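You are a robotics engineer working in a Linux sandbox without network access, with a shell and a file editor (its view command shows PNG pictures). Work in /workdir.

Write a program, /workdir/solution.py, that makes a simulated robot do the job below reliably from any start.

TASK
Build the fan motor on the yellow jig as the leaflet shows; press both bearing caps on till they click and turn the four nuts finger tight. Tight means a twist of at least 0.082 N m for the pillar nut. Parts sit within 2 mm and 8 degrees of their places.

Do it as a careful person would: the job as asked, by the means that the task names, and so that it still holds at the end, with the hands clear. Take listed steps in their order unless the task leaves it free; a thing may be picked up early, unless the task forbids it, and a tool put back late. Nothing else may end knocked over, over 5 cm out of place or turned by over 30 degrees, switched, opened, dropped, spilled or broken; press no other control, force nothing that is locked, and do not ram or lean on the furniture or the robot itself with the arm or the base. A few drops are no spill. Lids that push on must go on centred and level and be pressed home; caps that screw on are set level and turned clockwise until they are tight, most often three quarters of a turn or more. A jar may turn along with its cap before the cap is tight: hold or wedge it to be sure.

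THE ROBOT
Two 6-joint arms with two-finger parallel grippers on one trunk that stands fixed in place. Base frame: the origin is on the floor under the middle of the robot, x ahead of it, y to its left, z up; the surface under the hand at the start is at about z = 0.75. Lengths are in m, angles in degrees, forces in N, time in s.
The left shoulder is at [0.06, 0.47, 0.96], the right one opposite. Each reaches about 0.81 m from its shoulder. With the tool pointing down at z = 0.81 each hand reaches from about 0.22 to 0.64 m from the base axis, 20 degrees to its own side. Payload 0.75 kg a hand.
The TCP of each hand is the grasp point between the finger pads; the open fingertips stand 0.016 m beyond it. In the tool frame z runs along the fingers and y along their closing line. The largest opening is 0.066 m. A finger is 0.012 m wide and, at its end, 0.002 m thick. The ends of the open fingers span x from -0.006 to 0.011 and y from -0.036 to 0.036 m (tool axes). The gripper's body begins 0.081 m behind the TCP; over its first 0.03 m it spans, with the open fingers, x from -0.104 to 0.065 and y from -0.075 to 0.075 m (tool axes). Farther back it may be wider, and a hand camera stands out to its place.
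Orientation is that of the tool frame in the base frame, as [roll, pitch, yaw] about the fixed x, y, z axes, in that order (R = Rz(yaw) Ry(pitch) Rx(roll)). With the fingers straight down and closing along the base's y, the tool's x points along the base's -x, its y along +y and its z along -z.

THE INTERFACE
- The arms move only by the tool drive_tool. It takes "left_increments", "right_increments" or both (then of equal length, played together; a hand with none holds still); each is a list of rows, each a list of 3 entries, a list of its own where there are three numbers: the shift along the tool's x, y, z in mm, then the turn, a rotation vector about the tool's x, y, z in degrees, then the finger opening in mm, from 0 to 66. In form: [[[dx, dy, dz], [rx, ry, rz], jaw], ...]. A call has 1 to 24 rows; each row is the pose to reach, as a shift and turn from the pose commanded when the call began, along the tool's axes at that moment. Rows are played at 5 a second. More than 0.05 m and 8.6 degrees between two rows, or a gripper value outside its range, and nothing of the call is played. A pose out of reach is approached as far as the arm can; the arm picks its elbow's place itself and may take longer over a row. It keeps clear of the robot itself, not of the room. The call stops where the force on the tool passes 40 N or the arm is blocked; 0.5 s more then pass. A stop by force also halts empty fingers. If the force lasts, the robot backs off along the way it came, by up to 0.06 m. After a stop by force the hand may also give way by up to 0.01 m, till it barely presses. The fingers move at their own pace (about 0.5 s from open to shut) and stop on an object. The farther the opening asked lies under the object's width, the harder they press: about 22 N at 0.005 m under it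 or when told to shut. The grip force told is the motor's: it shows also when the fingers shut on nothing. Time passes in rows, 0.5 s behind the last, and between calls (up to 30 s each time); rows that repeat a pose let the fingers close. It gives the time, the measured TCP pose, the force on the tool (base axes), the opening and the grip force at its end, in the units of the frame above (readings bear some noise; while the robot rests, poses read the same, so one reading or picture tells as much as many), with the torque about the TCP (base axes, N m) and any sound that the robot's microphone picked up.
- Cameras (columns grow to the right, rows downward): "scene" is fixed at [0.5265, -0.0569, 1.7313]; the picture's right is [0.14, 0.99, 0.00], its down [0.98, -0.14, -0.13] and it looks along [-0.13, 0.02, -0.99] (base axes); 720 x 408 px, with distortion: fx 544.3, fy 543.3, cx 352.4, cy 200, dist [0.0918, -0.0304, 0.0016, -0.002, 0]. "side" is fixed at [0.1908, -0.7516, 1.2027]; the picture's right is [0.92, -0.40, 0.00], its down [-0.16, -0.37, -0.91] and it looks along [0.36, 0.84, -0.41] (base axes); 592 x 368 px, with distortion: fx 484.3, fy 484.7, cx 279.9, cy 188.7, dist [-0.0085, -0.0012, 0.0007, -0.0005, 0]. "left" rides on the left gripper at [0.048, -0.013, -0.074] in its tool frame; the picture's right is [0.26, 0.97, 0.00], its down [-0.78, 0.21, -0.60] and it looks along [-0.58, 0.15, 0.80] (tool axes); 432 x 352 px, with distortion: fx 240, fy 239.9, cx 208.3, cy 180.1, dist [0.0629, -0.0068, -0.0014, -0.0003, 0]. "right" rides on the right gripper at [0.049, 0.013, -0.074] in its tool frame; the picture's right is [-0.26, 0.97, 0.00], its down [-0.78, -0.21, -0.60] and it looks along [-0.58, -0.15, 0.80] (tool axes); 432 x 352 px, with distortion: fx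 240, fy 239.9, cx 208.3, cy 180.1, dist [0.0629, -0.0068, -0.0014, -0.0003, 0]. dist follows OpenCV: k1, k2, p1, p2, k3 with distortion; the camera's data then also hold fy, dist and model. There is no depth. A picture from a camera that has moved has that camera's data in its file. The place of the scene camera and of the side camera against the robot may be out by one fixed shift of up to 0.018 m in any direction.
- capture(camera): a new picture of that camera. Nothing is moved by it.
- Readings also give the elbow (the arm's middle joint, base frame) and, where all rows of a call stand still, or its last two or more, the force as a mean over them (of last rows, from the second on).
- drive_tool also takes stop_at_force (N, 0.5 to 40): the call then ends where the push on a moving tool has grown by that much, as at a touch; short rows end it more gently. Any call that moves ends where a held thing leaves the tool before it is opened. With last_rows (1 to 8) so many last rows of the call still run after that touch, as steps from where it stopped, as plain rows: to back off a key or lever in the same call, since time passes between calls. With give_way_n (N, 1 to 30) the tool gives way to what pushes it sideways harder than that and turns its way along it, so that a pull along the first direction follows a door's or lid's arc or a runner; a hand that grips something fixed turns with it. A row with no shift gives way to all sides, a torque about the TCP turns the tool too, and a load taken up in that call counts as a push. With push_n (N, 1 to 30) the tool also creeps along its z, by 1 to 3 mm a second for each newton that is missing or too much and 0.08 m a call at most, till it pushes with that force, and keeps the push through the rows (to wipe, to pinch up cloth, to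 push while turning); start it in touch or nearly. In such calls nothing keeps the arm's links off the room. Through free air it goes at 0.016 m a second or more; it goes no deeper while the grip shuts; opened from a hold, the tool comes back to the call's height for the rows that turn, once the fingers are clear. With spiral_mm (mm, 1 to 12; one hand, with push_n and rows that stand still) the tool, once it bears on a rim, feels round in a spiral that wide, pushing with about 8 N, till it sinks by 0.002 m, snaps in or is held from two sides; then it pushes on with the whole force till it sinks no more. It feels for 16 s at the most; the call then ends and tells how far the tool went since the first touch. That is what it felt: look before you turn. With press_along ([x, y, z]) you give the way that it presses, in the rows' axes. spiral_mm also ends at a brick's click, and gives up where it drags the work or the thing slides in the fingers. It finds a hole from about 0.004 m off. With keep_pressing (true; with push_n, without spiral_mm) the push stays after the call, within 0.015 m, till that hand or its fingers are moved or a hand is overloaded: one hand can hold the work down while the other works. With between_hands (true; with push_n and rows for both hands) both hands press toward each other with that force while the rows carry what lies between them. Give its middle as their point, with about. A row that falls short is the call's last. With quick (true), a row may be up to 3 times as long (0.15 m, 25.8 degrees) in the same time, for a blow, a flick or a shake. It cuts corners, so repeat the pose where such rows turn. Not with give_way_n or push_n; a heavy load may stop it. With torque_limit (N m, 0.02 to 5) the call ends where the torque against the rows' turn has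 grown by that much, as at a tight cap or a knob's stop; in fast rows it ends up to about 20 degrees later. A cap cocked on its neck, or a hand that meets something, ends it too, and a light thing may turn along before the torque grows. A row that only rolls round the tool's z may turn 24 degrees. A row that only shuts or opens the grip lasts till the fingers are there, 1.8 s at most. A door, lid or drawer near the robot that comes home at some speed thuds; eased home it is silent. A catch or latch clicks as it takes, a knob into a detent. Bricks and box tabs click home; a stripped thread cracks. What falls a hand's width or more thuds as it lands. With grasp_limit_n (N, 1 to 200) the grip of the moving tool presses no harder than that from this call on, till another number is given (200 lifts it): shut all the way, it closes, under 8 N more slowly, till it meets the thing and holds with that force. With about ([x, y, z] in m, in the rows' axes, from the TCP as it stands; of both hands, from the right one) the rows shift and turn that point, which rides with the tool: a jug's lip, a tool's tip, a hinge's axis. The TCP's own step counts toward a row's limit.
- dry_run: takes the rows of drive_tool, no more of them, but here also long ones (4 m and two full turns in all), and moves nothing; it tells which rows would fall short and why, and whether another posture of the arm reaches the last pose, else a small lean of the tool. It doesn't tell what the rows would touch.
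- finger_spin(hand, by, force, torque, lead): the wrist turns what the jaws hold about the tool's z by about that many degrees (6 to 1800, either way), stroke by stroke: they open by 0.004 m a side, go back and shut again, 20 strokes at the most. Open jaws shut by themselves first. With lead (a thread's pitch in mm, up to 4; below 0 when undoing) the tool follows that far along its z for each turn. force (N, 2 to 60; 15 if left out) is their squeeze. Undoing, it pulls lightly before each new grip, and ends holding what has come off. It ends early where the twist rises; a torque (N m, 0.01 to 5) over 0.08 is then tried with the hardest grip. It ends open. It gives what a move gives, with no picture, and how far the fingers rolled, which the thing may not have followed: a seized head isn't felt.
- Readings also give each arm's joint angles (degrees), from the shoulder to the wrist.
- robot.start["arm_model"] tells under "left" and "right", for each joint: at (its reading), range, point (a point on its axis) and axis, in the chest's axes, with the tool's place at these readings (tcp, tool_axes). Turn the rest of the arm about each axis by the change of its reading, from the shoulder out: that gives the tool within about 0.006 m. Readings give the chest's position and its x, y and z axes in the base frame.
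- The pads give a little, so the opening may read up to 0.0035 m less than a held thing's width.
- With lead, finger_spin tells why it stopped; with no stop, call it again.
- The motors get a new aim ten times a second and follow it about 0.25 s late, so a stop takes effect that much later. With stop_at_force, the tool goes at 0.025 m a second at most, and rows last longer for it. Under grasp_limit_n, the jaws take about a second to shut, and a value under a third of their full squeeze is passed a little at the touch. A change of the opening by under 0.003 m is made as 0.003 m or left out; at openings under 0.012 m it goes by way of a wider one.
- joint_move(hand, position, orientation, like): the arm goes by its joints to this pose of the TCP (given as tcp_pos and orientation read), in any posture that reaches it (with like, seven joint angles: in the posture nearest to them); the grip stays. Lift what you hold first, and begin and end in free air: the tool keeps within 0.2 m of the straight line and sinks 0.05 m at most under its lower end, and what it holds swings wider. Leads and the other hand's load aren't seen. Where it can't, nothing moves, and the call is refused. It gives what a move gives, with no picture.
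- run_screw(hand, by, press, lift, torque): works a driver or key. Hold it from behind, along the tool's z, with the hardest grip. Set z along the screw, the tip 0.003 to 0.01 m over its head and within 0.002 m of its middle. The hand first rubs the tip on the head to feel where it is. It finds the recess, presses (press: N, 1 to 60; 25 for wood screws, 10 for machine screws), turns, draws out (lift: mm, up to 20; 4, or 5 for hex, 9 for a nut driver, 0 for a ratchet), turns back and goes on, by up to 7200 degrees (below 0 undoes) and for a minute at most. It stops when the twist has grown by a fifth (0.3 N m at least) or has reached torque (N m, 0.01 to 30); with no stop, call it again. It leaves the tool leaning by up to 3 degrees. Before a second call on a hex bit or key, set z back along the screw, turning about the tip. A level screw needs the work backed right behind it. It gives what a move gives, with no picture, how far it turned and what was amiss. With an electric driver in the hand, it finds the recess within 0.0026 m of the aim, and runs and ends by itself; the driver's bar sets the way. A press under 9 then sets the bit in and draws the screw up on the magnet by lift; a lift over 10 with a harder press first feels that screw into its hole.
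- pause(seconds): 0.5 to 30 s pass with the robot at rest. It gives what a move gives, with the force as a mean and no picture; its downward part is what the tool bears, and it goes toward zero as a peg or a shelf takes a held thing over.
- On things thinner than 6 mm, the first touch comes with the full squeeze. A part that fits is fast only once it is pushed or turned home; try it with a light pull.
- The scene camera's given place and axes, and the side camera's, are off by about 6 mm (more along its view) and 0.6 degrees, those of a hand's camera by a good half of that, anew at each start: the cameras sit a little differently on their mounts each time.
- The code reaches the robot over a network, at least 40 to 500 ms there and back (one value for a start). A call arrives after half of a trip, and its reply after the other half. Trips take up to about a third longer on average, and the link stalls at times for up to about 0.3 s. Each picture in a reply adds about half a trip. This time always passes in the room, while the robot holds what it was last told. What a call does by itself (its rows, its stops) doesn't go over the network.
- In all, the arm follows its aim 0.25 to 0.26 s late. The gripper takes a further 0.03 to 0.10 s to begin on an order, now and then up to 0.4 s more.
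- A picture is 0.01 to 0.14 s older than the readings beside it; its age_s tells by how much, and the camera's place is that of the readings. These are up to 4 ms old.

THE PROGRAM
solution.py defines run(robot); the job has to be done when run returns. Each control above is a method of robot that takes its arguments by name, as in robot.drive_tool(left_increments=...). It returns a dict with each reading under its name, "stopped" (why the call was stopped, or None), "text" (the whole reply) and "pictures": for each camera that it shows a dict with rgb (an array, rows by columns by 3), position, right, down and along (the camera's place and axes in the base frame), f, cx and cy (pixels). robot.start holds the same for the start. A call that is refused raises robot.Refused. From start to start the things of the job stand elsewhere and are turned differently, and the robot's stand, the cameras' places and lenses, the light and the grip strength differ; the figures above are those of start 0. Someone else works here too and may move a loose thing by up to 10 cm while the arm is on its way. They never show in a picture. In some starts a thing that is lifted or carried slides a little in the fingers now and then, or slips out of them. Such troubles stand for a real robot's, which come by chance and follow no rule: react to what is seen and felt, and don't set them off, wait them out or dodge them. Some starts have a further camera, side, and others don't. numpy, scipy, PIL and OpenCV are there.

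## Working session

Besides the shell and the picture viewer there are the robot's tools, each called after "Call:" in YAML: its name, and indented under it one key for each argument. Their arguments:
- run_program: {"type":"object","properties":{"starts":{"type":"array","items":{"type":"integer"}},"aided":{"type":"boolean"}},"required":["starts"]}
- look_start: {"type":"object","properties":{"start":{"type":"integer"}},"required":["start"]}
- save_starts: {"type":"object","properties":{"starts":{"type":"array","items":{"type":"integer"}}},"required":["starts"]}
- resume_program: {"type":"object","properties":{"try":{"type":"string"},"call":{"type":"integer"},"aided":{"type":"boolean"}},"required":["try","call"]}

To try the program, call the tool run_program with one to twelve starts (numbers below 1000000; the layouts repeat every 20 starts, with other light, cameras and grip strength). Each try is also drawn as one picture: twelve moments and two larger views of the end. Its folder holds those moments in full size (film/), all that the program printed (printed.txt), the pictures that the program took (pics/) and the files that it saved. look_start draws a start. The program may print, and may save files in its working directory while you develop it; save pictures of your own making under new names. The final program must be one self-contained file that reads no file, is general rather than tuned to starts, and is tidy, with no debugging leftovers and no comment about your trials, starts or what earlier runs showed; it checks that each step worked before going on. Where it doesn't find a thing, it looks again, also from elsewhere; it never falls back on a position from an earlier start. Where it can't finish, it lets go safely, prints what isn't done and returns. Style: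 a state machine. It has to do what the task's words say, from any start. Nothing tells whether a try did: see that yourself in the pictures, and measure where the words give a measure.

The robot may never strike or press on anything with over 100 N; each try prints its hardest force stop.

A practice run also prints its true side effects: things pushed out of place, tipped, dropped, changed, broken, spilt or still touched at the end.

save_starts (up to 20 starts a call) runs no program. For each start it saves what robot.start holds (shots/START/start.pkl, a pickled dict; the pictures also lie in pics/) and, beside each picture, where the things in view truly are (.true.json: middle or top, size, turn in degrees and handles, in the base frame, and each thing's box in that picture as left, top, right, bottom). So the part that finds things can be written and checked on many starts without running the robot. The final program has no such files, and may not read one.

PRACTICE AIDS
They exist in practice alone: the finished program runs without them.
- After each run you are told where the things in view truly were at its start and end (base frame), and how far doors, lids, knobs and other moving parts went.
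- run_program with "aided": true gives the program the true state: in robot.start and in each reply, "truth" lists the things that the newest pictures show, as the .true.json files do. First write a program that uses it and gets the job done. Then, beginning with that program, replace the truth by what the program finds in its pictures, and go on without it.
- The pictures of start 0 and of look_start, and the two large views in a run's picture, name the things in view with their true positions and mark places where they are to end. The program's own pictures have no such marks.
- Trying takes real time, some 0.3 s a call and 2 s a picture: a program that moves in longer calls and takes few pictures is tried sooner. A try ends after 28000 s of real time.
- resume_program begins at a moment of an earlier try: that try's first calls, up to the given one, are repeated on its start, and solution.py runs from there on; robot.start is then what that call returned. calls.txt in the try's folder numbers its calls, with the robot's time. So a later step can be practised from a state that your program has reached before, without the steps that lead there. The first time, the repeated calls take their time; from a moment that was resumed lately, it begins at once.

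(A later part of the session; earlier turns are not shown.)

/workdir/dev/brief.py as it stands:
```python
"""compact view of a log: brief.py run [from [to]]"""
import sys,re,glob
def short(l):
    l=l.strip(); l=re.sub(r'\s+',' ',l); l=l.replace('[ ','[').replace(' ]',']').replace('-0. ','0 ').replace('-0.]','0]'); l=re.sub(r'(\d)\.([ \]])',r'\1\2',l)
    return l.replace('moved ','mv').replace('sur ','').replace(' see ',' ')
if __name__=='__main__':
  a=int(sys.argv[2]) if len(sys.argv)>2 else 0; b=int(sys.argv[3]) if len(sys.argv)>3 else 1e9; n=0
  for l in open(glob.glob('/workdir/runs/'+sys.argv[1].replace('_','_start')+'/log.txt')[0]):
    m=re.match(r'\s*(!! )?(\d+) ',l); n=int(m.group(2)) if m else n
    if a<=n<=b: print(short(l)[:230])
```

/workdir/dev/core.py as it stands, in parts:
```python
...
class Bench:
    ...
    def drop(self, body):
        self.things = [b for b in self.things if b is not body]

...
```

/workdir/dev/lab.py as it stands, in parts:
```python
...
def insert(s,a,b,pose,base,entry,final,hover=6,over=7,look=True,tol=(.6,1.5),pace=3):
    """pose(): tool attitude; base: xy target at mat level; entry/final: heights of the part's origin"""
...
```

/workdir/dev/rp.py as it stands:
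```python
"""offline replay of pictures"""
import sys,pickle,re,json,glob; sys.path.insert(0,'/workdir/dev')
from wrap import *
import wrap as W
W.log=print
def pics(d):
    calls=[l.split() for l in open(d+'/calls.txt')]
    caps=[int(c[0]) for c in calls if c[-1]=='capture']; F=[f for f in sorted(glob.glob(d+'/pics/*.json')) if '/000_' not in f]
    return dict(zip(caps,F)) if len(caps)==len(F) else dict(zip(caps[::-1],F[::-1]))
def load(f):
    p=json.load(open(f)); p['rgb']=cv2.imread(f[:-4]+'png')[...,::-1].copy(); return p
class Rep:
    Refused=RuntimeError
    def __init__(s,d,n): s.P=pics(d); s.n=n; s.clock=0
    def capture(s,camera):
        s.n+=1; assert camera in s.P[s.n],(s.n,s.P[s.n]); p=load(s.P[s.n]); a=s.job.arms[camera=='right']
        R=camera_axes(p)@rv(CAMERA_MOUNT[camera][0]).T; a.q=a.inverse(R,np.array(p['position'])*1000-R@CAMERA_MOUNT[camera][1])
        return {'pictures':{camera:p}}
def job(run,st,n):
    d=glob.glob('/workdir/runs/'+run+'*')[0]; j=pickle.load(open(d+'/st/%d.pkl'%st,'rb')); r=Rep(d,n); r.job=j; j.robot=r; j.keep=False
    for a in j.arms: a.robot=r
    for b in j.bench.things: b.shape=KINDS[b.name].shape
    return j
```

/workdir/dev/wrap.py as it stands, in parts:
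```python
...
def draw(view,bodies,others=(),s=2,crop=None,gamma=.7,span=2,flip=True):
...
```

Call:
run_program:
  starts: [110,111,112,113,114,115,116,117,118,119,120,121]

```text
start 110: the program ran to its end; ended at 825 s after 603 calls; force stops 0; side effects: none; picture: runs/050_start110/film.png
truly, at the start (base frame, m): rear end bell middle [0.475, 0.075, 0.768], turned -90.0 degrees; front end bell middle [0.475, -0.195, 0.769], turned -90.0 degrees; stator middle [0.585, 0.075, 0.778], turned -90.0 degrees; armature middle [0.595, 0.165, 0.825], turned -90.0 degrees; nylon spacer middle [0.595, 0.215, 0.764], turned -90.0 degrees; shaft bush middle [0.455, 0.155, 0.763], turned -90.0 degrees; felt ring middle [0.455, 0.208, 0.762], turned -90.0 degrees; shaft bush middle [0.455, -0.275, 0.763], turned -90.0 degrees; felt ring middle [0.455, -0.328, 0.762], turned -90.0 degrees; fibre washer middle [0.57, -0.175, 0.769], turned -90.0 degrees; fibre washer middle [0.57, -0.223, 0.769], turned -90.0 degrees; fibre washer middle [0.57, -0.271, 0.769], turned -90.0 degrees; fibre washer middle [0.57, -0.319, 0.769], turned -90.0 degrees; bearing cap middle [0.515, 0.175, 0.764], turned -90.0 degrees; bearing cap middle [0.515, -0.295, 0.764], turned -90.0 degrees; pillar nut middle [0.62, -0.175, 0.769], turned -90.0 degrees
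truly, at the end (base frame, m): rear end bell middle [0.52, -0.059, 0.792], turned -90.0 degrees; front end bell middle [0.52, -0.06, 0.833], turned -90.0 degrees; stator middle [0.52, -0.059, 0.812], turned -90.0 degrees; armature middle [0.52, -0.06, 0.833], turned -122.0 degrees; nylon spacer middle [0.521, -0.06, 0.83], turned -77.0 degrees; shaft bush middle [0.52, -0.059, 0.791], turned -140.0 degrees; felt ring middle [0.52, -0.059, 0.792], turned -60.0 degrees; shaft bush middle [0.52, -0.06, 0.847], turned -81.0 degrees; felt ring middle [0.52, -0.06, 0.848], turned -102.0 degrees; fibre washer middle [0.498, -0.083, 0.843], turned -61.0 degrees; fibre washer middle [0.497, -0.038, 0.843], turned -105.0 degrees; fibre washer middle [0.543, -0.083, 0.843], turned -46.0 degrees; fibre washer middle [0.543, -0.038, 0.843], turned -19.0 degrees; bearing cap middle [0.52, -0.059, 0.793], turned -141.0 degrees; bearing cap middle [0.52, -0.06, 0.849], turned -106.0 degrees; pillar nut middle [0.62, -0.175, 0.769], turned -90.0 degrees
fit, step 10: the felt is not seen in the fingers
END 603 824.5 done 15

start 111: the program ran to its end; ended at 216 s after 116 calls; force stops 0; side effects: none; picture: runs/050_start111/film.png
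truly, at the start (base frame, m): rear end bell middle [0.475, 0.075, 0.768], turned -90.0 degrees; front end bell middle [0.475, -0.195, 0.769], turned -90.0 degrees; stator middle [0.585, 0.075, 0.778], turned -90.0 degrees; armature middle [0.595, 0.165, 0.825], turned -90.0 degrees; nylon spacer middle [0.595, 0.215, 0.764], turned -90.0 degrees; shaft bush middle [0.455, 0.155, 0.763], turned -90.0 degrees; felt ring middle [0.455, 0.208, 0.762], turned -90.0 degrees; shaft bush middle [0.455, -0.275, 0.763], turned -90.0 degrees; felt ring middle [0.455, -0.328, 0.762], turned -90.0 degrees; fibre washer middle [0.57, -0.175, 0.769], turned -90.0 degrees; fibre washer middle [0.57, -0.223, 0.769], turned -90.0 degrees; fibre washer middle [0.57, -0.271, 0.769], turned -90.0 degrees; fibre washer middle [0.57, -0.319, 0.769], turned -90.0 degrees; bearing cap middle [0.515, 0.175, 0.764], turned -90.0 degrees; bearing cap middle [0.515, -0.295, 0.764], turned -90.0 degrees; pillar nut middle [0.62, -0.175, 0.769], turned -90.0 degrees
truly, at the end (base frame, m): rear end bell middle [0.521, -0.059, 0.792], turned -90.0 degrees; front end bell middle [0.475, -0.195, 0.769], turned -90.0 degrees; stator middle [0.585, 0.075, 0.778], turned -90.0 degrees; armature middle [0.595, 0.165, 0.825], turned -90.0 degrees; nylon spacer middle [0.595, 0.215, 0.764], turned -90.0 degrees; shaft bush middle [0.536, 0.112, 0.763], turned -80.0 degrees; felt ring middle [0.455, 0.208, 0.762], turned -90.0 degrees; shaft bush middle [0.455, -0.275, 0.763], turned -90.0 degrees; felt ring middle [0.455, -0.328, 0.762], turned -90.0 degrees; fibre washer middle [0.57, -0.175, 0.769], turned -90.0 degrees; fibre washer middle [0.57, -0.223, 0.769], turned -90.0 degrees; fibre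 washer middle [0.57, -0.271, 0.769], turned -90.0 degrees; fibre washer middle [0.57, -0.319, 0.769], turned -90.0 degrees; bearing cap middle [0.515, 0.175, 0.764], turned -90.0 degrees; bearing cap middle [0.515, -0.295, 0.764], turned -90.0 degrees; pillar nut middle [0.62, -0.175, 0.769], turned -90.0 degrees
a bush has been moved
pick, step 2: the bush is not where it was
pick, step 2: the fingers have not shut on the bush
pick, step 2: the fingers have not shut on the bush
pick, step 2: the fingers have not shut on the bush
pick, step 2: the fingers have not shut on the bush
not done: bush, felt, cap, stator, armature, spacer, front bell, bush, felt, cap, washer, washer, washer, washer, nut, nut, nut, nut
END 116 216.5 done 1

start 112: the program ran to its end; ended at 1033 s after 627 calls; force stops 0; side effects: none; picture: runs/050_start112/film.png
truly, at the start (base frame, m): rear end bell middle [0.475, 0.075, 0.768], turned -90.0 degrees; front end bell middle [0.475, -0.195, 0.769], turned -90.0 degrees; stator middle [0.585, 0.075, 0.778], turned -90.0 degrees; armature middle [0.595, 0.165, 0.825], turned -90.0 degrees; nylon spacer middle [0.595, 0.215, 0.764], turned -90.0 degrees; shaft bush middle [0.455, 0.155, 0.763], turned -90.0 degrees; felt ring middle [0.455, 0.208, 0.762], turned -90.0 degrees; shaft bush middle [0.455, -0.275, 0.763], turned -90.0 degrees; felt ring middle [0.455, -0.328, 0.762], turned -90.0 degrees; fibre washer middle [0.57, -0.175, 0.769], turned -90.0 degrees; fibre washer middle [0.57, -0.223, 0.769], turned -90.0 degrees; fibre washer middle [0.57, -0.271, 0.769], turned -90.0 degrees; fibre washer middle [0.57, -0.319, 0.769], turned -90.0 degrees; bearing cap middle [0.515, 0.175, 0.764], turned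 -90.0 degrees; bearing cap middle [0.515, -0.295, 0.764], turned -90.0 degrees; pillar nut middle [0.62, -0.175, 0.769], turned -90.0 degrees
truly, at the end (base frame, m): rear end bell middle [0.521, -0.059, 0.792], turned -91.0 degrees; front end bell middle [0.521, -0.059, 0.833], turned -90.0 degrees; stator middle [0.521, -0.059, 0.812], turned -91.0 degrees; armature middle [0.521, -0.059, 0.833], turned -156.0 degrees; nylon spacer middle [0.522, -0.059, 0.83], turned -77.0 degrees; shaft bush middle [0.521, -0.059, 0.791], turned 180.0 degrees; felt ring middle [0.521, -0.059, 0.792], turned -149.0 degrees; shaft bush middle [0.521, -0.059, 0.847], turned -135.0 degrees; felt ring middle [0.521, -0.059, 0.848], turned -128.0 degrees; fibre washer middle [0.498, -0.081, 0.843], turned -79.0 degrees; fibre washer middle [0.498, -0.037, 0.843], turned -105.0 degrees; fibre washer middle [0.543, -0.082, 0.843], turned 0.0 degrees; fibre washer middle [0.543, -0.037, 0.843], turned -91.0 degrees; bearing cap middle [0.521, -0.059, 0.793], turned -63.0 degrees; bearing cap middle [0.521, -0.059, 0.849], turned -34.0 degrees; pillar nut middle [0.62, -0.175, 0.769], turned -90.0 degrees
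fit, step 10: the felt is not seen in the fingers
fit, step 10: the felt is not seen in the fingers
END 627 1031.7 done 15

start 113: the program ran to its end; ended at 789 s after 585 calls; force stops 0; side effects: none; picture: runs/050_start113/film.png
truly, at the start (base frame, m): rear end bell middle [0.475, 0.075, 0.768], turned -90.0 degrees; front end bell middle [0.475, -0.195, 0.769], turned -90.0 degrees; stator middle [0.585, 0.075, 0.778], turned -90.0 degrees; armature middle [0.595, 0.165, 0.825], turned -90.0 degrees; nylon spacer middle [0.595, 0.215, 0.764], turned -90.0 degrees; shaft bush middle [0.455, 0.155, 0.763], turned -90.0 degrees; felt ring middle [0.455, 0.208, 0.762], turned -90.0 degrees; shaft bush middle [0.455, -0.275, 0.763], turned -90.0 degrees; felt ring middle [0.455, -0.328, 0.762], turned -90.0 degrees; fibre washer middle [0.57, -0.175, 0.769], turned -90.0 degrees; fibre washer middle [0.57, -0.223, 0.769], turned -90.0 degrees; fibre washer middle [0.57, -0.271, 0.769], turned -90.0 degrees; fibre washer middle [0.57, -0.319, 0.769], turned -90.0 degrees; bearing cap middle [0.515, 0.175, 0.764], turned -90.0 degrees; bearing cap middle [0.515, -0.295, 0.764], turned -90.0 degrees; pillar nut middle [0.62, -0.175, 0.769], turned -90.0 degrees
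truly, at the end (base frame, m): rear end bell middle [0.52, -0.059, 0.792], turned -90.0 degrees; front end bell middle [0.52, -0.059, 0.833], turned -90.0 degrees; stator middle [0.52, -0.059, 0.812], turned -90.0 degrees; armature middle [0.521, -0.06, 0.833], turned -121.0 degrees; nylon spacer middle [0.52, -0.06, 0.83], turned -126.0 degrees; shaft bush middle [0.52, -0.06, 0.791], turned -71.0 degrees; felt ring middle [0.52, -0.059, 0.792], turned -60.0 degrees; shaft bush middle [0.52, -0.059, 0.847], turned -16.0 degrees; felt ring middle [0.52, -0.059, 0.848], turned -120.0 degrees; fibre washer middle [0.498, -0.082, 0.843], turned -77.0 degrees; fibre washer middle [0.497, -0.037, 0.843], turned -104.0 degrees; fibre washer middle [0.543, -0.082, 0.843], turned -41.0 degrees; fibre washer middle [0.542, -0.037, 0.843], turned -25.0 degrees; bearing cap middle [0.52, -0.059, 0.793], turned -133.0 degrees; bearing cap middle [0.52, -0.059, 0.849], turned -105.0 degrees; pillar nut middle [0.62, -0.175, 0.769], turned -90.0 degrees
a spacer has been moved
pick, step 7: the spacer is not where it was
END 585 788.5 done 15

start 114: the program ran to its end; ended at 818 s after 565 calls; force stops 0; side effects: none; picture: runs/050_start114/film.png
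truly, at the start (base frame, m): rear end bell middle [0.475, 0.075, 0.768], turned -90.0 degrees; front end bell middle [0.475, -0.195, 0.769], turned -90.0 degrees; stator middle [0.585, 0.075, 0.778], turned -90.0 degrees; armature middle [0.595, 0.165, 0.825], turned -90.0 degrees; nylon spacer middle [0.595, 0.215, 0.764], turned -90.0 degrees; shaft bush middle [0.455, 0.155, 0.763], turned -90.0 degrees; felt ring middle [0.455, 0.208, 0.762], turned -90.0 degrees; shaft bush middle [0.455, -0.275, 0.763], turned -90.0 degrees; felt ring middle [0.455, -0.328, 0.762], turned -90.0 degrees; fibre washer middle [0.57, -0.175, 0.769], turned -90.0 degrees; fibre washer middle [0.57, -0.223, 0.769], turned -90.0 degrees; fibre washer middle [0.57, -0.271, 0.769], turned -90.0 degrees; fibre washer middle [0.57, -0.319, 0.769], turned -90.0 degrees; bearing cap middle [0.515, 0.175, 0.764], turned -90.0 degrees; bearing cap middle [0.515, -0.295, 0.764], turned -90.0 degrees; pillar nut middle [0.62, -0.175, 0.769], turned -90.0 degrees
truly, at the end (base frame, m): rear end bell middle [0.52, -0.061, 0.792], turned -90.0 degrees; front end bell middle [0.521, -0.06, 0.833], turned -90.0 degrees; stator middle [0.52, -0.06, 0.812], turned -90.0 degrees; armature middle [0.521, -0.06, 0.833], turned -119.0 degrees; nylon spacer middle [0.521, -0.06, 0.83], turned -76.0 degrees; shaft bush middle [0.521, -0.06, 0.791], turned -83.0 degrees; felt ring middle [0.521, -0.061, 0.792], turned -59.0 degrees; shaft bush middle [0.521, -0.06, 0.847], turned -114.0 degrees; felt ring middle [0.521, -0.06, 0.848], turned -126.0 degrees; fibre washer middle [0.498, -0.082, 0.843], turned -77.0 degrees; fibre washer middle [0.498, -0.038, 0.843], turned -106.0 degrees; fibre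 washer middle [0.543, -0.083, 0.843], turned -48.0 degrees; fibre washer middle [0.543, -0.038, 0.843], turned -29.0 degrees; bearing cap middle [0.52, -0.061, 0.793], turned -135.0 degrees; bearing cap middle [0.521, -0.06, 0.849], turned -107.0 degrees; pillar nut middle [0.62, -0.175, 0.769], turned -90.0 degrees
pick, step 1: the left arm stopped short: stopped in row 6 (left hand): the held thing left the tool; the commanded pose is now the measured one
pick, step 1: the left arm stopped short: stopped in row 5 (left hand): the held thing left the tool; the commanded pose is now the measured one
END 565 817.6 done 15

start 115: the program ran to its end; ended at 825 s after 574 calls; force stops 0; side effects: none; picture: runs/050_start115/film.png
truly, at the start (base frame, m): rear end bell middle [0.475, 0.075, 0.768], turned -90.0 degrees; front end bell middle [0.475, -0.195, 0.769], turned -90.0 degrees; stator middle [0.585, 0.075, 0.778], turned -90.0 degrees; armature middle [0.595, 0.165, 0.825], turned -90.0 degrees; nylon spacer middle [0.595, 0.215, 0.764], turned -90.0 degrees; shaft bush middle [0.455, 0.155, 0.763], turned -90.0 degrees; felt ring middle [0.455, 0.208, 0.762], turned -90.0 degrees; shaft bush middle [0.455, -0.275, 0.763], turned -90.0 degrees; felt ring middle [0.455, -0.328, 0.762], turned -90.0 degrees; fibre washer middle [0.57, -0.175, 0.769], turned -90.0 degrees; fibre washer middle [0.57, -0.223, 0.769], turned -90.0 degrees; fibre washer middle [0.57, -0.271, 0.769], turned -90.0 degrees; fibre washer middle [0.57, -0.319, 0.769], turned -90.0 degrees; bearing cap middle [0.515, 0.175, 0.764], turned -90.0 degrees; bearing cap middle [0.515, -0.295, 0.764], turned -90.0 degrees; pillar nut middle [0.62, -0.175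, 0.769], turned -90.0 degrees
truly, at the end (base frame, m): rear end bell middle [0.521, -0.06, 0.792], turned -90.0 degrees; front end bell middle [0.521, -0.059, 0.833], turned -90.0 degrees; stator middle [0.521, -0.06, 0.812], turned -90.0 degrees; armature middle [0.521, -0.06, 0.833], turned -121.0 degrees; nylon spacer middle [0.521, -0.06, 0.83], turned -86.0 degrees; shaft bush middle [0.521, -0.06, 0.791], turned -132.0 degrees; felt ring middle [0.521, -0.06, 0.792], turned -65.0 degrees; shaft bush middle [0.521, -0.06, 0.847], turned -111.0 degrees; felt ring middle [0.521, -0.059, 0.848], turned -112.0 degrees; fibre washer middle [0.498, -0.082, 0.843], turned -69.0 degrees; fibre washer middle [0.498, -0.038, 0.843], turned -111.0 degrees; fibre washer middle [0.543, -0.082, 0.843], turned -41.0 degrees; fibre washer middle [0.544, -0.037, 0.843], turned -96.0 degrees; bearing cap middle [0.521, -0.06, 0.793], turned -70.0 degrees; bearing cap middle [0.521, -0.059, 0.849], turned -106.0 degrees; pillar nut middle [0.62, -0.175, 0.769], turned -90.0 degrees
END 574 824.0 done 15

start 116: the program ran to its end; ended at 1039 s after 632 calls; force stops 0; side effects: none; picture: runs/050_start116/film.png
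truly, at the start (base frame, m): rear end bell middle [0.475, 0.075, 0.768], turned -90.0 degrees; front end bell middle [0.475, -0.195, 0.769], turned -90.0 degrees; stator middle [0.585, 0.075, 0.778], turned -90.0 degrees; armature middle [0.595, 0.165, 0.825], turned -90.0 degrees; nylon spacer middle [0.595, 0.215, 0.764], turned -90.0 degrees; shaft bush middle [0.455, 0.155, 0.763], turned -90.0 degrees; felt ring middle [0.455, 0.208, 0.762], turned -90.0 degrees; shaft bush middle [0.455, -0.275, 0.763], turned -90.0 degrees; felt ring middle [0.455, -0.328, 0.762], turned -90.0 degrees; fibre washer middle [0.57, -0.175, 0.769], turned -90.0 degrees; fibre washer middle [0.57, -0.223, 0.769], turned -90.0 degrees; fibre washer middle [0.57, -0.271, 0.769], turned -90.0 degrees; fibre washer middle [0.57, -0.319, 0.769], turned -90.0 degrees; bearing cap middle [0.515, 0.175, 0.764], turned -90.0 degrees; bearing cap middle [0.515, -0.295, 0.764], turned -90.0 degrees; pillar nut middle [0.62, -0.175, 0.769], turned -90.0 degrees
truly, at the end (base frame, m): rear end bell middle [0.52, -0.06, 0.792], turned -90.0 degrees; front end bell middle [0.52, -0.06, 0.833], turned -90.0 degrees; stator middle [0.521, -0.06, 0.812], turned -90.0 degrees; armature middle [0.521, -0.06, 0.833], turned -144.0 degrees; nylon spacer middle [0.522, -0.06, 0.83], turned -75.0 degrees; shaft bush middle [0.521, -0.06, 0.791], turned -77.0 degrees; felt ring middle [0.521, -0.06, 0.792], turned -70.0 degrees; shaft bush middle [0.52, -0.06, 0.847], turned -136.0 degrees; felt ring middle [0.52, -0.06, 0.848], turned -34.0 degrees; fibre washer middle [0.498, -0.082, 0.843], turned -79.0 degrees; fibre washer middle [0.497, -0.037, 0.843], turned -110.0 degrees; fibre washer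 middle [0.542, -0.082, 0.843], turned -46.0 degrees; fibre washer middle [0.543, -0.038, 0.843], turned -91.0 degrees; bearing cap middle [0.52, -0.06, 0.793], turned -49.0 degrees; bearing cap middle [0.52, -0.06, 0.849], turned -155.0 degrees; pillar nut middle [0.62, -0.175, 0.769], turned -90.0 degrees
fit, step 10: the felt is not seen in the fingers
fit, step 10: the felt is not seen in the fingers
END 632 1037.4 done 15

start 117: the program ran to its end; ended at 836 s after 593 calls; force stops 0; side effects: none; picture: runs/050_start117/film.png
truly, at the start (base frame, m): rear end bell middle [0.475, 0.075, 0.768], turned -90.0 degrees; front end bell middle [0.475, -0.195, 0.769], turned -90.0 degrees; stator middle [0.585, 0.075, 0.778], turned -90.0 degrees; armature middle [0.595, 0.165, 0.825], turned -90.0 degrees; nylon spacer middle [0.595, 0.215, 0.764], turned -90.0 degrees; shaft bush middle [0.455, 0.155, 0.763], turned -90.0 degrees; felt ring middle [0.455, 0.208, 0.762], turned -90.0 degrees; shaft bush middle [0.455, -0.275, 0.763], turned -90.0 degrees; felt ring middle [0.455, -0.328, 0.762], turned -90.0 degrees; fibre washer middle [0.57, -0.175, 0.769], turned -90.0 degrees; fibre washer middle [0.57, -0.223, 0.769], turned -90.0 degrees; fibre washer middle [0.57, -0.271, 0.769], turned -90.0 degrees; fibre washer middle [0.57, -0.319, 0.769], turned -90.0 degrees; bearing cap middle [0.515, 0.175, 0.764], turned -90.0 degrees; bearing cap middle [0.515, -0.295, 0.764], turned -90.0 degrees; pillar nut middle [0.62, -0.175, 0.769], turned -90.0 degrees
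truly, at the end (base frame, m): rear end bell middle [0.521, -0.059, 0.792], turned -90.0 degrees; front end bell middle [0.521, -0.06, 0.833], turned -90.0 degrees; stator middle [0.521, -0.059, 0.812], turned -91.0 degrees; armature middle [0.521, -0.059, 0.833], turned -95.0 degrees; felt ring middle [0.521, -0.059, 0.792], turned -68.0 degrees; shaft bush middle [0.522, -0.059, 0.847], turned -117.0 degrees; felt ring middle [0.521, -0.06, 0.848], turned -28.0 degrees; fibre washer middle [0.498, -0.082, 0.843], turned -76.0 degrees; fibre washer middle [0.499, -0.037, 0.843], turned -108.0 degrees; fibre washer middle [0.543, -0.082, 0.843], turned -35.0 degrees; fibre washer middle [0.544, -0.037, 0.843], turned -33.0 degrees; bearing cap middle [0.521, -0.059, 0.793], turned -67.0 degrees; bearing cap middle [0.521, -0.06, 0.849], turned -34.0 degrees; pillar nut middle [0.62, -0.175, 0.769], turned -90.0 degrees; pillar nut middle [0.62, -0.223, 0.769], turned -90.0 degrees; pillar nut middle [0.62, -0.271, 0.769], turned -90.0 degrees
fit, step 3: the felt is not seen in the fingers
END 593 835.7 done 15

start 118: the program ran to its end; ended at 997 s after 607 calls; force stops 0; side effects: none; picture: runs/050_start118/film.png
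truly, at the start (base frame, m): rear end bell middle [0.475, 0.075, 0.768], turned -90.0 degrees; front end bell middle [0.475, -0.195, 0.769], turned -90.0 degrees; stator middle [0.585, 0.075, 0.778], turned -90.0 degrees; armature middle [0.595, 0.165, 0.825], turned -90.0 degrees; nylon spacer middle [0.595, 0.215, 0.764], turned -90.0 degrees; shaft bush middle [0.455, 0.155, 0.763], turned -90.0 degrees; felt ring middle [0.455, 0.208, 0.762], turned -90.0 degrees; shaft bush middle [0.455, -0.275, 0.763], turned -90.0 degrees; felt ring middle [0.455, -0.328, 0.762], turned -90.0 degrees; fibre washer middle [0.57, -0.175, 0.769], turned -90.0 degrees; fibre washer middle [0.57, -0.223, 0.769], turned -90.0 degrees; fibre washer middle [0.57, -0.271, 0.769], turned -90.0 degrees; fibre washer middle [0.57, -0.319, 0.769], turned -90.0 degrees; bearing cap middle [0.515, 0.175, 0.764], turned -90.0 degrees; bearing cap middle [0.515, -0.295, 0.764], turned -90.0 degrees; pillar nut middle [0.62, -0.175, 0.769], turned -90.0 degrees
truly, at the end (base frame, m): rear end bell middle [0.52, -0.059, 0.792], turned -91.0 degrees; front end bell middle [0.521, -0.059, 0.833], turned -91.0 degrees; stator middle [0.521, -0.059, 0.812], turned -91.0 degrees; armature middle [0.521, -0.059, 0.833], turned -145.0 degrees; nylon spacer middle [0.521, -0.059, 0.83], turned -80.0 degrees; shaft bush middle [0.521, -0.059, 0.791], turned -136.0 degrees; felt ring middle [0.521, -0.059, 0.792], turned -71.0 degrees; shaft bush middle [0.521, -0.059, 0.847], turned -117.0 degrees; felt ring middle [0.521, -0.058, 0.848], turned -112.0 degrees; fibre washer middle [0.498, -0.081, 0.843], turned -79.0 degrees; fibre washer middle [0.498, -0.036, 0.843], turned -90.0 degrees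; fibre washer middle [0.543, -0.082, 0.843], turned -44.0 degrees; fibre washer middle [0.544, -0.037, 0.843], turned -85.0 degrees; bearing cap middle [0.52, -0.059, 0.793], turned -72.0 degrees; bearing cap middle [0.521, -0.059, 0.849], turned -100.0 degrees; pillar nut middle [0.62, -0.175, 0.769], turned -90.0 degrees
fit, step 3: the felt is not seen in the fingers
hand_over, step 5: the left arm stopped short: stopped in row 15 (left hand): the held thing left the tool; the commanded pose is now the measured one
fit, step 10: the felt is not seen in the fingers
END 607 995.5 done 15

start 119: the program ran to its end; ended at 302 s after 171 calls; force stops 0; side effects: none; picture: runs/050_start119/film.png
truly, at the start (base frame, m): rear end bell middle [0.475, 0.075, 0.768], turned -90.0 degrees; front end bell middle [0.475, -0.195, 0.769], turned -90.0 degrees; stator middle [0.585, 0.075, 0.778], turned -90.0 degrees; armature middle [0.595, 0.165, 0.825], turned -90.0 degrees; nylon spacer middle [0.595, 0.215, 0.764], turned -90.0 degrees; shaft bush middle [0.455, 0.155, 0.763], turned -90.0 degrees; felt ring middle [0.455, 0.208, 0.762], turned -90.0 degrees; shaft bush middle [0.455, -0.275, 0.763], turned -90.0 degrees; felt ring middle [0.455, -0.328, 0.762], turned -90.0 degrees; fibre washer middle [0.57, -0.175, 0.769], turned -90.0 degrees; fibre washer middle [0.57, -0.223, 0.769], turned -90.0 degrees; fibre washer middle [0.57, -0.271, 0.769], turned -90.0 degrees; fibre washer middle [0.57, -0.319, 0.769], turned -90.0 degrees; bearing cap middle [0.515, 0.175, 0.764], turned -90.0 degrees; bearing cap middle [0.515, -0.295, 0.764], turned -90.0 degrees; pillar nut middle [0.62, -0.175, 0.769], turned -90.0 degrees
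truly, at the end (base frame, m): rear end bell middle [0.475, 0.075, 0.768], turned -90.0 degrees; front end bell middle [0.475, -0.195, 0.769], turned -90.0 degrees; stator middle [0.585, 0.075, 0.778], turned -90.0 degrees; armature middle [0.643, 0.131, 0.776], turned -154.0 degrees; nylon spacer middle [0.363, 0.099, 0.756], turned -123.0 degrees; shaft bush middle [0.503, 0.056, 0.783], turned -98.0 degrees; felt ring middle [0.457, 0.207, 0.762], turned -86.0 degrees; shaft bush middle [0.454, -0.275, 0.763], turned -88.0 degrees; felt ring middle [0.454, -0.327, 0.762], turned -90.0 degrees; fibre washer middle [0.57, -0.175, 0.769], turned -90.0 degrees; fibre washer middle [0.57, -0.223, 0.769], turned -90.0 degrees; fibre washer middle [0.359, -0.1, 0.764], turned -51.0 degrees; fibre washer middle [0.572, -0.3, 0.759], turned 86.0 degrees; bearing cap middle [0.541, 0.011, 0.764], turned -106.0 degrees; bearing cap middle [0.353, -0.101, 0.756], turned -41.0 degrees; pillar nut middle [0.62, -0.175, 0.769], turned -90.0 degrees
END 171

start 120: the program ran to its end; ended at 301 s after 151 calls; force stops 0; side effects: none; picture: runs/050_start120/film.png
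truly, at the start (base frame, m): rear end bell middle [0.475, 0.075, 0.768], turned -90.0 degrees; front end bell middle [0.475, -0.195, 0.769], turned -90.0 degrees; stator middle [0.585, 0.075, 0.778], turned -90.0 degrees; armature middle [0.595, 0.165, 0.825], turned -90.0 degrees; nylon spacer middle [0.595, 0.215, 0.764], turned -90.0 degrees; shaft bush middle [0.455, 0.155, 0.763], turned -90.0 degrees; felt ring middle [0.455, 0.208, 0.762], turned -90.0 degrees; shaft bush middle [0.455, -0.275, 0.763], turned -90.0 degrees; felt ring middle [0.455, -0.328, 0.762], turned -90.0 degrees; fibre washer middle [0.57, -0.175, 0.769], turned -90.0 degrees; fibre washer middle [0.57, -0.223, 0.769], turned -90.0 degrees; fibre washer middle [0.57, -0.271, 0.769], turned -90.0 degrees; fibre washer middle [0.57, -0.319, 0.769], turned -90.0 degrees; bearing cap middle [0.515, 0.175, 0.764], turned -90.0 degrees; bearing cap middle [0.515, -0.295, 0.764], turned -90.0 degrees; pillar nut middle [0.62, -0.175, 0.769], turned -90.0 degrees
truly, at the end (base frame, m): rear end bell middle [0.366, 0.093, 0.769], turned -89.0 degrees; front end bell middle [0.372, -0.108, 0.761], turned -90.0 degrees; stator middle [0.585, 0.072, 0.778], turned -93.0 degrees; armature middle [0.624, 0.102, 0.775], turned -173.0 degrees; nylon spacer middle [0.597, 0.217, 0.764], turned -87.0 degrees; shaft bush middle [0.366, 0.108, 0.756], turned -49.0 degrees; felt ring middle [0.455, 0.208, 0.762], turned -90.0 degrees; shaft bush middle [0.455, -0.275, 0.763], turned -90.0 degrees; felt ring middle [0.455, -0.328, 0.762], turned -90.0 degrees; fibre washer middle [0.57, -0.175, 0.769], turned -90.0 degrees; fibre washer middle [0.57, -0.223, 0.769], turned -90.0 degrees; fibre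 washer middle [0.57, -0.27, 0.769], turned -92.0 degrees; fibre washer middle [0.57, -0.319, 0.769], turned -90.0 degrees; bearing cap middle [0.516, 0.174, 0.764], turned -89.0 degrees; bearing cap middle [0.515, -0.295, 0.764], turned -90.0 degrees; pillar nut middle [0.62, -0.175, 0.769], turned -90.0 degrees
END 151

start 121: the program ran to its end; ended at 302 s after 171 calls; force stops 0; side effects: none; picture: runs/050_start121/film.png
truly, at the start (base frame, m): rear end bell middle [0.475, 0.075, 0.768], turned -90.0 degrees; front end bell middle [0.475, -0.195, 0.769], turned -90.0 degrees; stator middle [0.585, 0.075, 0.778], turned -90.0 degrees; armature middle [0.595, 0.165, 0.825], turned -90.0 degrees; nylon spacer middle [0.595, 0.215, 0.764], turned -90.0 degrees; shaft bush middle [0.455, 0.155, 0.763], turned -90.0 degrees; felt ring middle [0.455, 0.208, 0.762], turned -90.0 degrees; shaft bush middle [0.455, -0.275, 0.763], turned -90.0 degrees; felt ring middle [0.455, -0.328, 0.762], turned -90.0 degrees; fibre washer middle [0.57, -0.175, 0.769], turned -90.0 degrees; fibre washer middle [0.57, -0.223, 0.769], turned -90.0 degrees; fibre washer middle [0.57, -0.271, 0.769], turned -90.0 degrees; fibre washer middle [0.57, -0.319, 0.769], turned -90.0 degrees; bearing cap middle [0.515, 0.175, 0.764], turned -90.0 degrees; bearing cap middle [0.515, -0.295, 0.764], turned -90.0 degrees; pillar nut middle [0.62, -0.175, 0.769], turned -90.0 degrees
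truly, at the end (base frame, m): rear end bell middle [0.377, 0.09, 0.76], turned -89.0 degrees; front end bell middle [0.475, -0.195, 0.769], turned -90.0 degrees; stator middle [0.492, 0.135, 0.776], turned -41.0 degrees; armature middle [0.439, 0.166, 0.776], turned 151.0 degrees; nylon spacer middle [0.598, 0.114, 0.764], turned -100.0 degrees; shaft bush middle [0.431, 0.125, 0.765], turned -86.0 degrees; felt ring middle [0.389, 0.132, 0.754], turned -120.0 degrees; shaft bush middle [0.468, -0.262, 0.763], turned -81.0 degrees; felt ring middle [0.455, -0.328, 0.762], turned -90.0 degrees; fibre washer middle [0.57, -0.175, 0.769], turned -90.0 degrees; fibre washer middle [0.57, -0.223, 0.769], turned -90.0 degrees; fibre washer middle [0.571, -0.271, 0.769], turned -90.0 degrees; fibre washer middle [0.571, -0.319, 0.769], turned -88.0 degrees; bearing cap middle [0.494, 0.194, 0.764], turned -117.0 degrees; bearing cap middle [0.512, -0.295, 0.764], turned -90.0 degrees; pillar nut middle [0.62, -0.175, 0.769], turned -90.0 degrees
END 171
```

```bash
cd /workdir
python3 dev/brief.py 050_111 60 86; echo; python3 dev/brief.py 050_114 19 60; awk '$1>=22 && $1<=30' runs/050_start114/trace.txt; echo; grep -n "hand_over, step 5" -B4 -A14 runs/050_start118/log.txt | cut -c1-200 | sed 's/  */ /g'
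```

```text
60 l 0.78/1360 [-1 1.4 -1.7] 0.6 | bush 0.04 0.00 178 mv[-1.1 -0.2 0] [0 0 0] at [-71.7 213.9 0] [0 0 0]
>>> pick, step 2: the bush is not where it was
60 t=106 RECOVER 1 bush
63 t=112 CHOOSE 1 bush
63 t=112 FIND 1 bush
67 l 0.81/1500 [-1.1 0.4 1.1] 0.3 r 0.77/2431 [-0.2 -0.2 0] 0.1
map [523.43 -58.31 754.68] 1.3 [539.95 -55.3 754.68] [112.39 305.33] missing [] [('felt', 452, 210), ('cap', 524, -294), ('armature', 594, 169), ('front bell', 482, -195), ('cap', 513, 178), ('stator', 585, 79), ('spacer', 591, 22
67 t=120 CHOOSE 1 bush
plan 0.27 left [525.69 114.63 761.93] 37 -66 -49 None
67 t=120 PICK 1 bush
69 l 0.70/698 [0.7 -0.5 0.1] 0.1 | bush 0.45 0.20 128 mv[-0.4 0.3 0] [0 0 0] at [1.8 173.3 7.2] [70 68 68]
72 settle l 3 [0.21 -0.18 0.68]
>>> pick, step 2: the fingers have not shut on the bush
73 t=133 RECOVER 1 bush
76 t=139 CHOOSE 1 bush
76 t=139 FIND 1 bush
80 l 0.81/1578 [-0.2 0.3 0.4] 0.2 r 0.77/2476 [-0.1 -0.1 0] 0.0
map [523.43 -58.31 754.68] 1.3 [539.95 -55.3 754.68] [112.39 305.33] missing [] [('felt', 452, 210), ('cap', 524, -294), ('armature', 594, 169), ('front bell', 482, -195), ('cap', 513, 178), ('stator', 585, 79), ('spacer', 591, 22
80 t=145 CHOOSE 1 bush
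plan 0.27 left [529.14 114.89 761.93] 37 -65 -49 None
80 t=145 PICK 1 bush
82 l 0.73/650 [0.3 -0.6 -0.3] 0.1 | bush 0.41 0.25 130 mv[-0.5 2.2 -0.1] [0 0 0] at [5.2 175.4 7.2] [69 69 69]
85 settle l 3 [0.3 -0.02 0.25]
>>> pick, step 2: the fingers have not shut on the bush
86 t=158 RECOVER 1 bush

19 l 0.75/1966 [-0.3 -0.3 0.2] 0.1 r 0.70/2264 [0 0.2 -0.2] 0.1
map [519.97 -55.64 755.61] -0.1 [537 -52 755.61] [111 304] missing [] [('felt', 455, -324), ('front bell', 475, -191), ('rear bell', 475, 80), ('armature', 596, 170), ('cap', 515, -290), ('stator', 585, 80), ('cap', 515, 180), ('s
19 t=37 CHOOSE 0 rear bell
plan 1.00 left [474.9 79.71 755.61] 22 0 0 [368 0 747.61]
19 t=37 PICK 0 rear bell
21 l 0.71/2210 [-0.1 -1 -0.9] 0.3 | rear bell 0.76 0.40 1266 mv[-0.3 0 0.5] [0 0 0] at [-45.4 135.4 0.5] [0 0 0]
24 settle l 3 [-0.63 -0.7 -0.3]
!! 26 drive_tool stopped in row 6 (left hand): the held thing left the tool; the commanded pose is now the measured one []
>>> pick, step 1: the left arm stopped short: stopped in row 6 (left hand): the held thing left the tool; the commanded pose is now the measured one
27 t=50 RECOVER 0 rear bell
27 release at 32.5 low 21.5 [0.4 0.5 -1.3]
30 t=56 CHOOSE 0 rear bell
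30 t=56 FIND 0 rear bell
34 l 0.73/1510 [-0.3 0.4 0.5] 0.1 r 0.70/2170 [0 0 -0.1] 0.1
map [519.97 -55.64 755.61] -0.1 [537 -52 755.61] [111 304] missing [] [('felt', 455, -324), ('front bell', 475, -191), ('armature', 596, 170), ('cap', 515, -290), ('stator', 585, 80), ('cap', 515, 180), ('spacer', 595, 221), ('bus
34 t=60 CHOOSE 0 rear bell
plan 1.00 left [472.39 79.15 755.61] 22 -1 0 [368 0 747.61]
34 t=60 PICK 0 rear bell
36 l 0.73/2197 [-0.1 -0.5 -0.5] 0.2 | rear bell 0.77 0.43 1254 mv[-0.3 0 0.4] [0 0 0] at [-47.9 134.8 0.4] [0 0 -1]
39 settle l 3 [-0.49 -0.51 -0.13]
!! 41 drive_tool stopped in row 5 (left hand): the held thing left the tool; the commanded pose is now the measured one []
>>> pick, step 1: the left arm stopped short: stopped in row 5 (left hand): the held thing left the tool; the commanded pose is now the measured one
42 t=73 RECOVER 0 rear bell
42 release at 32.5 low 21.5 [-1.3 1.4 -1.2]
45 t=79 CHOOSE 0 rear bell
45 t=79 FIND 0 rear bell
49 l 0.74/1522 [-0.5 0.3 0.4] 0.1 r 0.69/2162 [0 0 0.1] 0.0
map [519.97 -55.64 755.61] -0.1 [537 -52 755.61] [111 304] missing [] [('felt', 455, -324), ('front bell', 475, -191), ('armature', 596, 170), ('cap', 515, -290), ('stator', 585, 80), ('cap', 515, 180), ('spacer', 595, 221), ('bus
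49 t=83 CHOOSE 0 rear bell
plan 0.99 left [470.34 78.73 755.61] 22 -2 0 [368 0 747.61]
49 t=83 PICK 0 rear bell
51 l 0.73/2184 [0.2 -0.1 -0.7] 0.1 | rear bell 0.77 0.44 1251 mv[-0.4 -0.1 0.4] [0 0 0] at [-50 134.3 0.4] [0 0 -2]
54 settle l 3 [0.46 -0.05 0.23]
57 l 0.68/2054 [0 -0.1 0.2] 0.0 | rear bell 0.72 0.27 1230 mv[0.2 0.2 0] [0 0 0] at [-51.6 133.4 31] [0 0 -2]
57 t=95 HAND_OVER 0 rear bell
59 l 0.70/2324 [-0.1 0 0] 0.1 | rear bell 0.76 0.31 1234 mv[0.2 -0.1 -0.2] [0 0 0] at [-154.1 56.5 2.4] [0 0 0]
60 release at -7.4 low 21.5 [-2 3 8.2]
22 drive l 4 44.1 [473.9  81.  793.3] [48.5, 45.8, 0.0, 73.4, -20.6, 48.5, 64.0] [0.1, -1.0, 1.0] 0.04 0.0659
23 joint l 0 45.0 [473.   81.1 788.7] [48.3, 46.5, 0.0, 72.8, -19.4, 49.0, 62.8] [-4.1, 3.6, 1.3] -0.03 0.0659
24 joint l 0 45.9 [473.4  79.5 781.8] [48.7, 47.3, 0.0, 72.9, -20.7, 47.9, 64.4] [0.3, -0.4, 2.2] 0.04 0.0659
25 drive l 2 47.1 [473.7  79.5 781.1] [48.7, 47.3, 0.0, 73.1, -21.2, 47.6, 64.7] [-1.1, 0.5, 6.3] 0.05 0.057
26 drive l 6 49.3 [472.6  78.1 813. ] [48.8, 44.0, 0.0, 72.7, -19.7, 50.8, 62.8] [0.3, -0.2, 0.4] 0.01 0.0
27 joint l 0 50.1 [472.6  78.1 813. ] [48.8, 44.0, 0.0, 72.7, -19.7, 50.8, 62.8] [0.4, 0.5, -1.3] -0.04 0.0
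28 drive l 2 51.5 [472.7  78.  813.2] [48.8, 44.0, 0.0, 72.7, -19.7, 50.8, 62.8] [0.0, 0.3, -1.8] -0.01 0.063
29 drive l 5 53.2 [472.   78.6 831.6] [48.8, 42.3, 0.0, 71.8, -18.9, 53.6, 61.8] [0.3, -0.4, -3.2] -0.02 0.063
30 drive l 11 56.0 [444.5  76.2 902.4] [51.3, 33.5, 0.0, 73.4, -17.9, 60.6, 61.3] [4.3, -6.5, -1.4] 0.01 0.0659

109- 194 settle l 3 [ 0. 0.13 -0.23]
110- 197 see l 0.79/461 sur [-0. -0.1 -0.1] 0.0 | stator 0.79 0.33 448 moved [ 0.6 0.1 -0.2] [-0. 0. 0.] at [-36. 216.4 33.8] [ 1. 1. 53.]
111-197 t=338 HAND_OVER 4 stator
112- !! 198 drive_tool stopped in row 15 (left hand): the held thing left the tool; the commanded pose is now the measured one []
113:>>> hand_over, step 5: the left arm stopped short: stopped in row 15 (left hand): the held thing left the tool; the commanded pose is now the measured one
114-199 t=344 RECOVER 4 stator
115- 199 release at 20.5 low 41.3 [ 0.2 -0.9 -1.6]
116-203 t=351 CHOOSE 4 stator
117-203 t=351 FIND 4 stator
118- 208 see l 0.76/737 sur [-0.7 0.7 0.1] 0.2 r 0.73/2041 sur [0. 0.5 0.1] 0.1
119- 212 see l 0.82/505 sur [ 0. 0.2 -0. ] 0.1 r 0.76/1894 sur [ 0.1 0.2 -0.2] 0.1
120- 216 see l 0.70/1209 sur [-0.1 -0.2 0.1] 0.0 r 0.71/1855 sur [ 0. -0.2 0.2] 0.1
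121- map [519.58 -61.88 754.73] -0.8 [536.5 -59.6 754.73] [112.2 304.69] missing [] [('armature', 599, 163), ('cap', 511, -297), ('front bell', 473, -196), ('spacer', 598, 214), ('nut', 616, -32
122-216 t=379 CHOOSE 4 stator
123- plan 1.00 right [385.37 -7.95 754.73] 49 0 -1 None
124-216 t=379 PICK 4 stator
125- 219 see r 0.74/1698 sur [-0.4 -0.2 -0.1] 0.1 | stator 0.79 0.23 422 moved [-0.2 0.5 0.1] [0. 0. 0.] at [-134.4 54.4 0.1] [0. 0. 0.]
126- 222 settle r 3 [-0.34 -0.43 0.16]
127- 225 see r 0.75/1289 sur [-0. -0.4 0.4] 0.1 | stator 0.77 0.18 452 moved [ 1.1 -0.1 -0.8] [-0. 1. -0.] at [-135.3 49.4 28.9] [-1. 1. 0.]
```

```bash
cd /workdir; for s in 119 120 121; do grep "DROP\|fail\|heard" runs/050_start$s/log.txt | sed 's/  */ /g' | cut -c1-90 | tr '\n' ';'; echo; done; cat > dev/d1.py <<'E'
import sys; sys.path.insert(0,'/workdir/dev')
from rp import *
ims=[]
for s in (119,120,121):
    j,V=pickle.load(open('/workdir/runs/050_start%d/drop.pkl'%s,'rb'))
    ims.append(np.hstack([draw(v,[],s=1.15) for k in (0,2) for v in V[k]]))
cv2.imwrite('/workdir/v/a.png',np.vstack(ims))
E
python3 dev/d1.py
```

```text
DROP bush [-13.33 106.94 148.56]; !! 26 drive_tool None ['heard: thud'];DROP bush [ -59.69 -216.39 136.71]; !! 35 drive_tool None ['heard: thud'];DROP felt [-74.84 270.51 120.31];DROP felt [ -58.34 -270.16 105.35];DROP cap [ 12.86 57.58 144.52]; !! 68 drive_tool None ['heard: thud'];DROP cap [-167.37 -44.57 58.62];DROP spacer [-166.35 161.6 66.26];DROP washer [ 57.83 -256.35 167.6 ]; !! 100 drive_tool None ['heard: thud'];DROP nut [-156.52 -46.75 62.57];DROP washer [-165.77 -42.86 57.17];DROP nut [ 102.74 -160.34 129.51];DROP armature [ 63.51 233.72 212.31];
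DROP nut [ 98.98 -258.49 130.38];DROP nut [ 86.89 -165.56 183.91]; !! 33 drive_tool None ['heard: thud'];DROP nut [ 93.31 -151.95 184.66]; !! 42 drive_tool None ['heard: thud'];DROP washer [ 51.62 -258.15 168.22]; !! 51 drive_tool None ['heard: thud'];DROP washer [ 50.69 -198.3 172.28]; !! 62 drive_tool None ['heard: thud'];DROP bush [-162.96 162.77 65.31];DROP spacer [ 71.92 282.82 149.88]; !! 82 drive_tool None ['heard: thud'];fail 1 ValueError('max() iterable argument is empty');DROP cap [ -0.39 226.53 141.04]; !! 91 drive_tool None ['heard: thud'];DROP armature [ 67.93 227.6 235.83]; !! 101 drive_tool None ['heard: thud'];DROP rear bell [-163.73 160.67 57.11];DROP front bell [-162.71 -40.51 59.66];
DROP rear bell [-151.46 155.38 61.23];DROP armature [ 70.58 151.73 213.33]; !! 34 drive_tool None ['heard: thud'];DROP spacer [ 75.82 161.07 187.19]; !! 43 drive_tool None ['heard: thud'];DROP bush [-35.37 174.21 129.31];DROP felt [-145.1 167.83 58.52];DROP nut [ 103.82 -188.05 187.63]; !! 79 drive_tool None ['heard: thud'];DROP washer [ 53.67 -250.53 171.63]; !! 88 drive_tool None ['heard: thud'];DROP bush [ -58.25 -205.4 180.16]; !! 97 drive_tool None ['heard: thud'];DROP cap [ -6.94 -235.05 177.95]; !! 109 drive_tool None ['heard: thud'];DROP nut [ 98.59 -211.95 115.8 ];DROP washer [ 50.37 -210.48 167.39]; !! 127 drive_tool None ['heard: thud'];DROP stator [-26.18 169.19 141.77]; !! 139 drive_tool None ['heard: thud'];
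```

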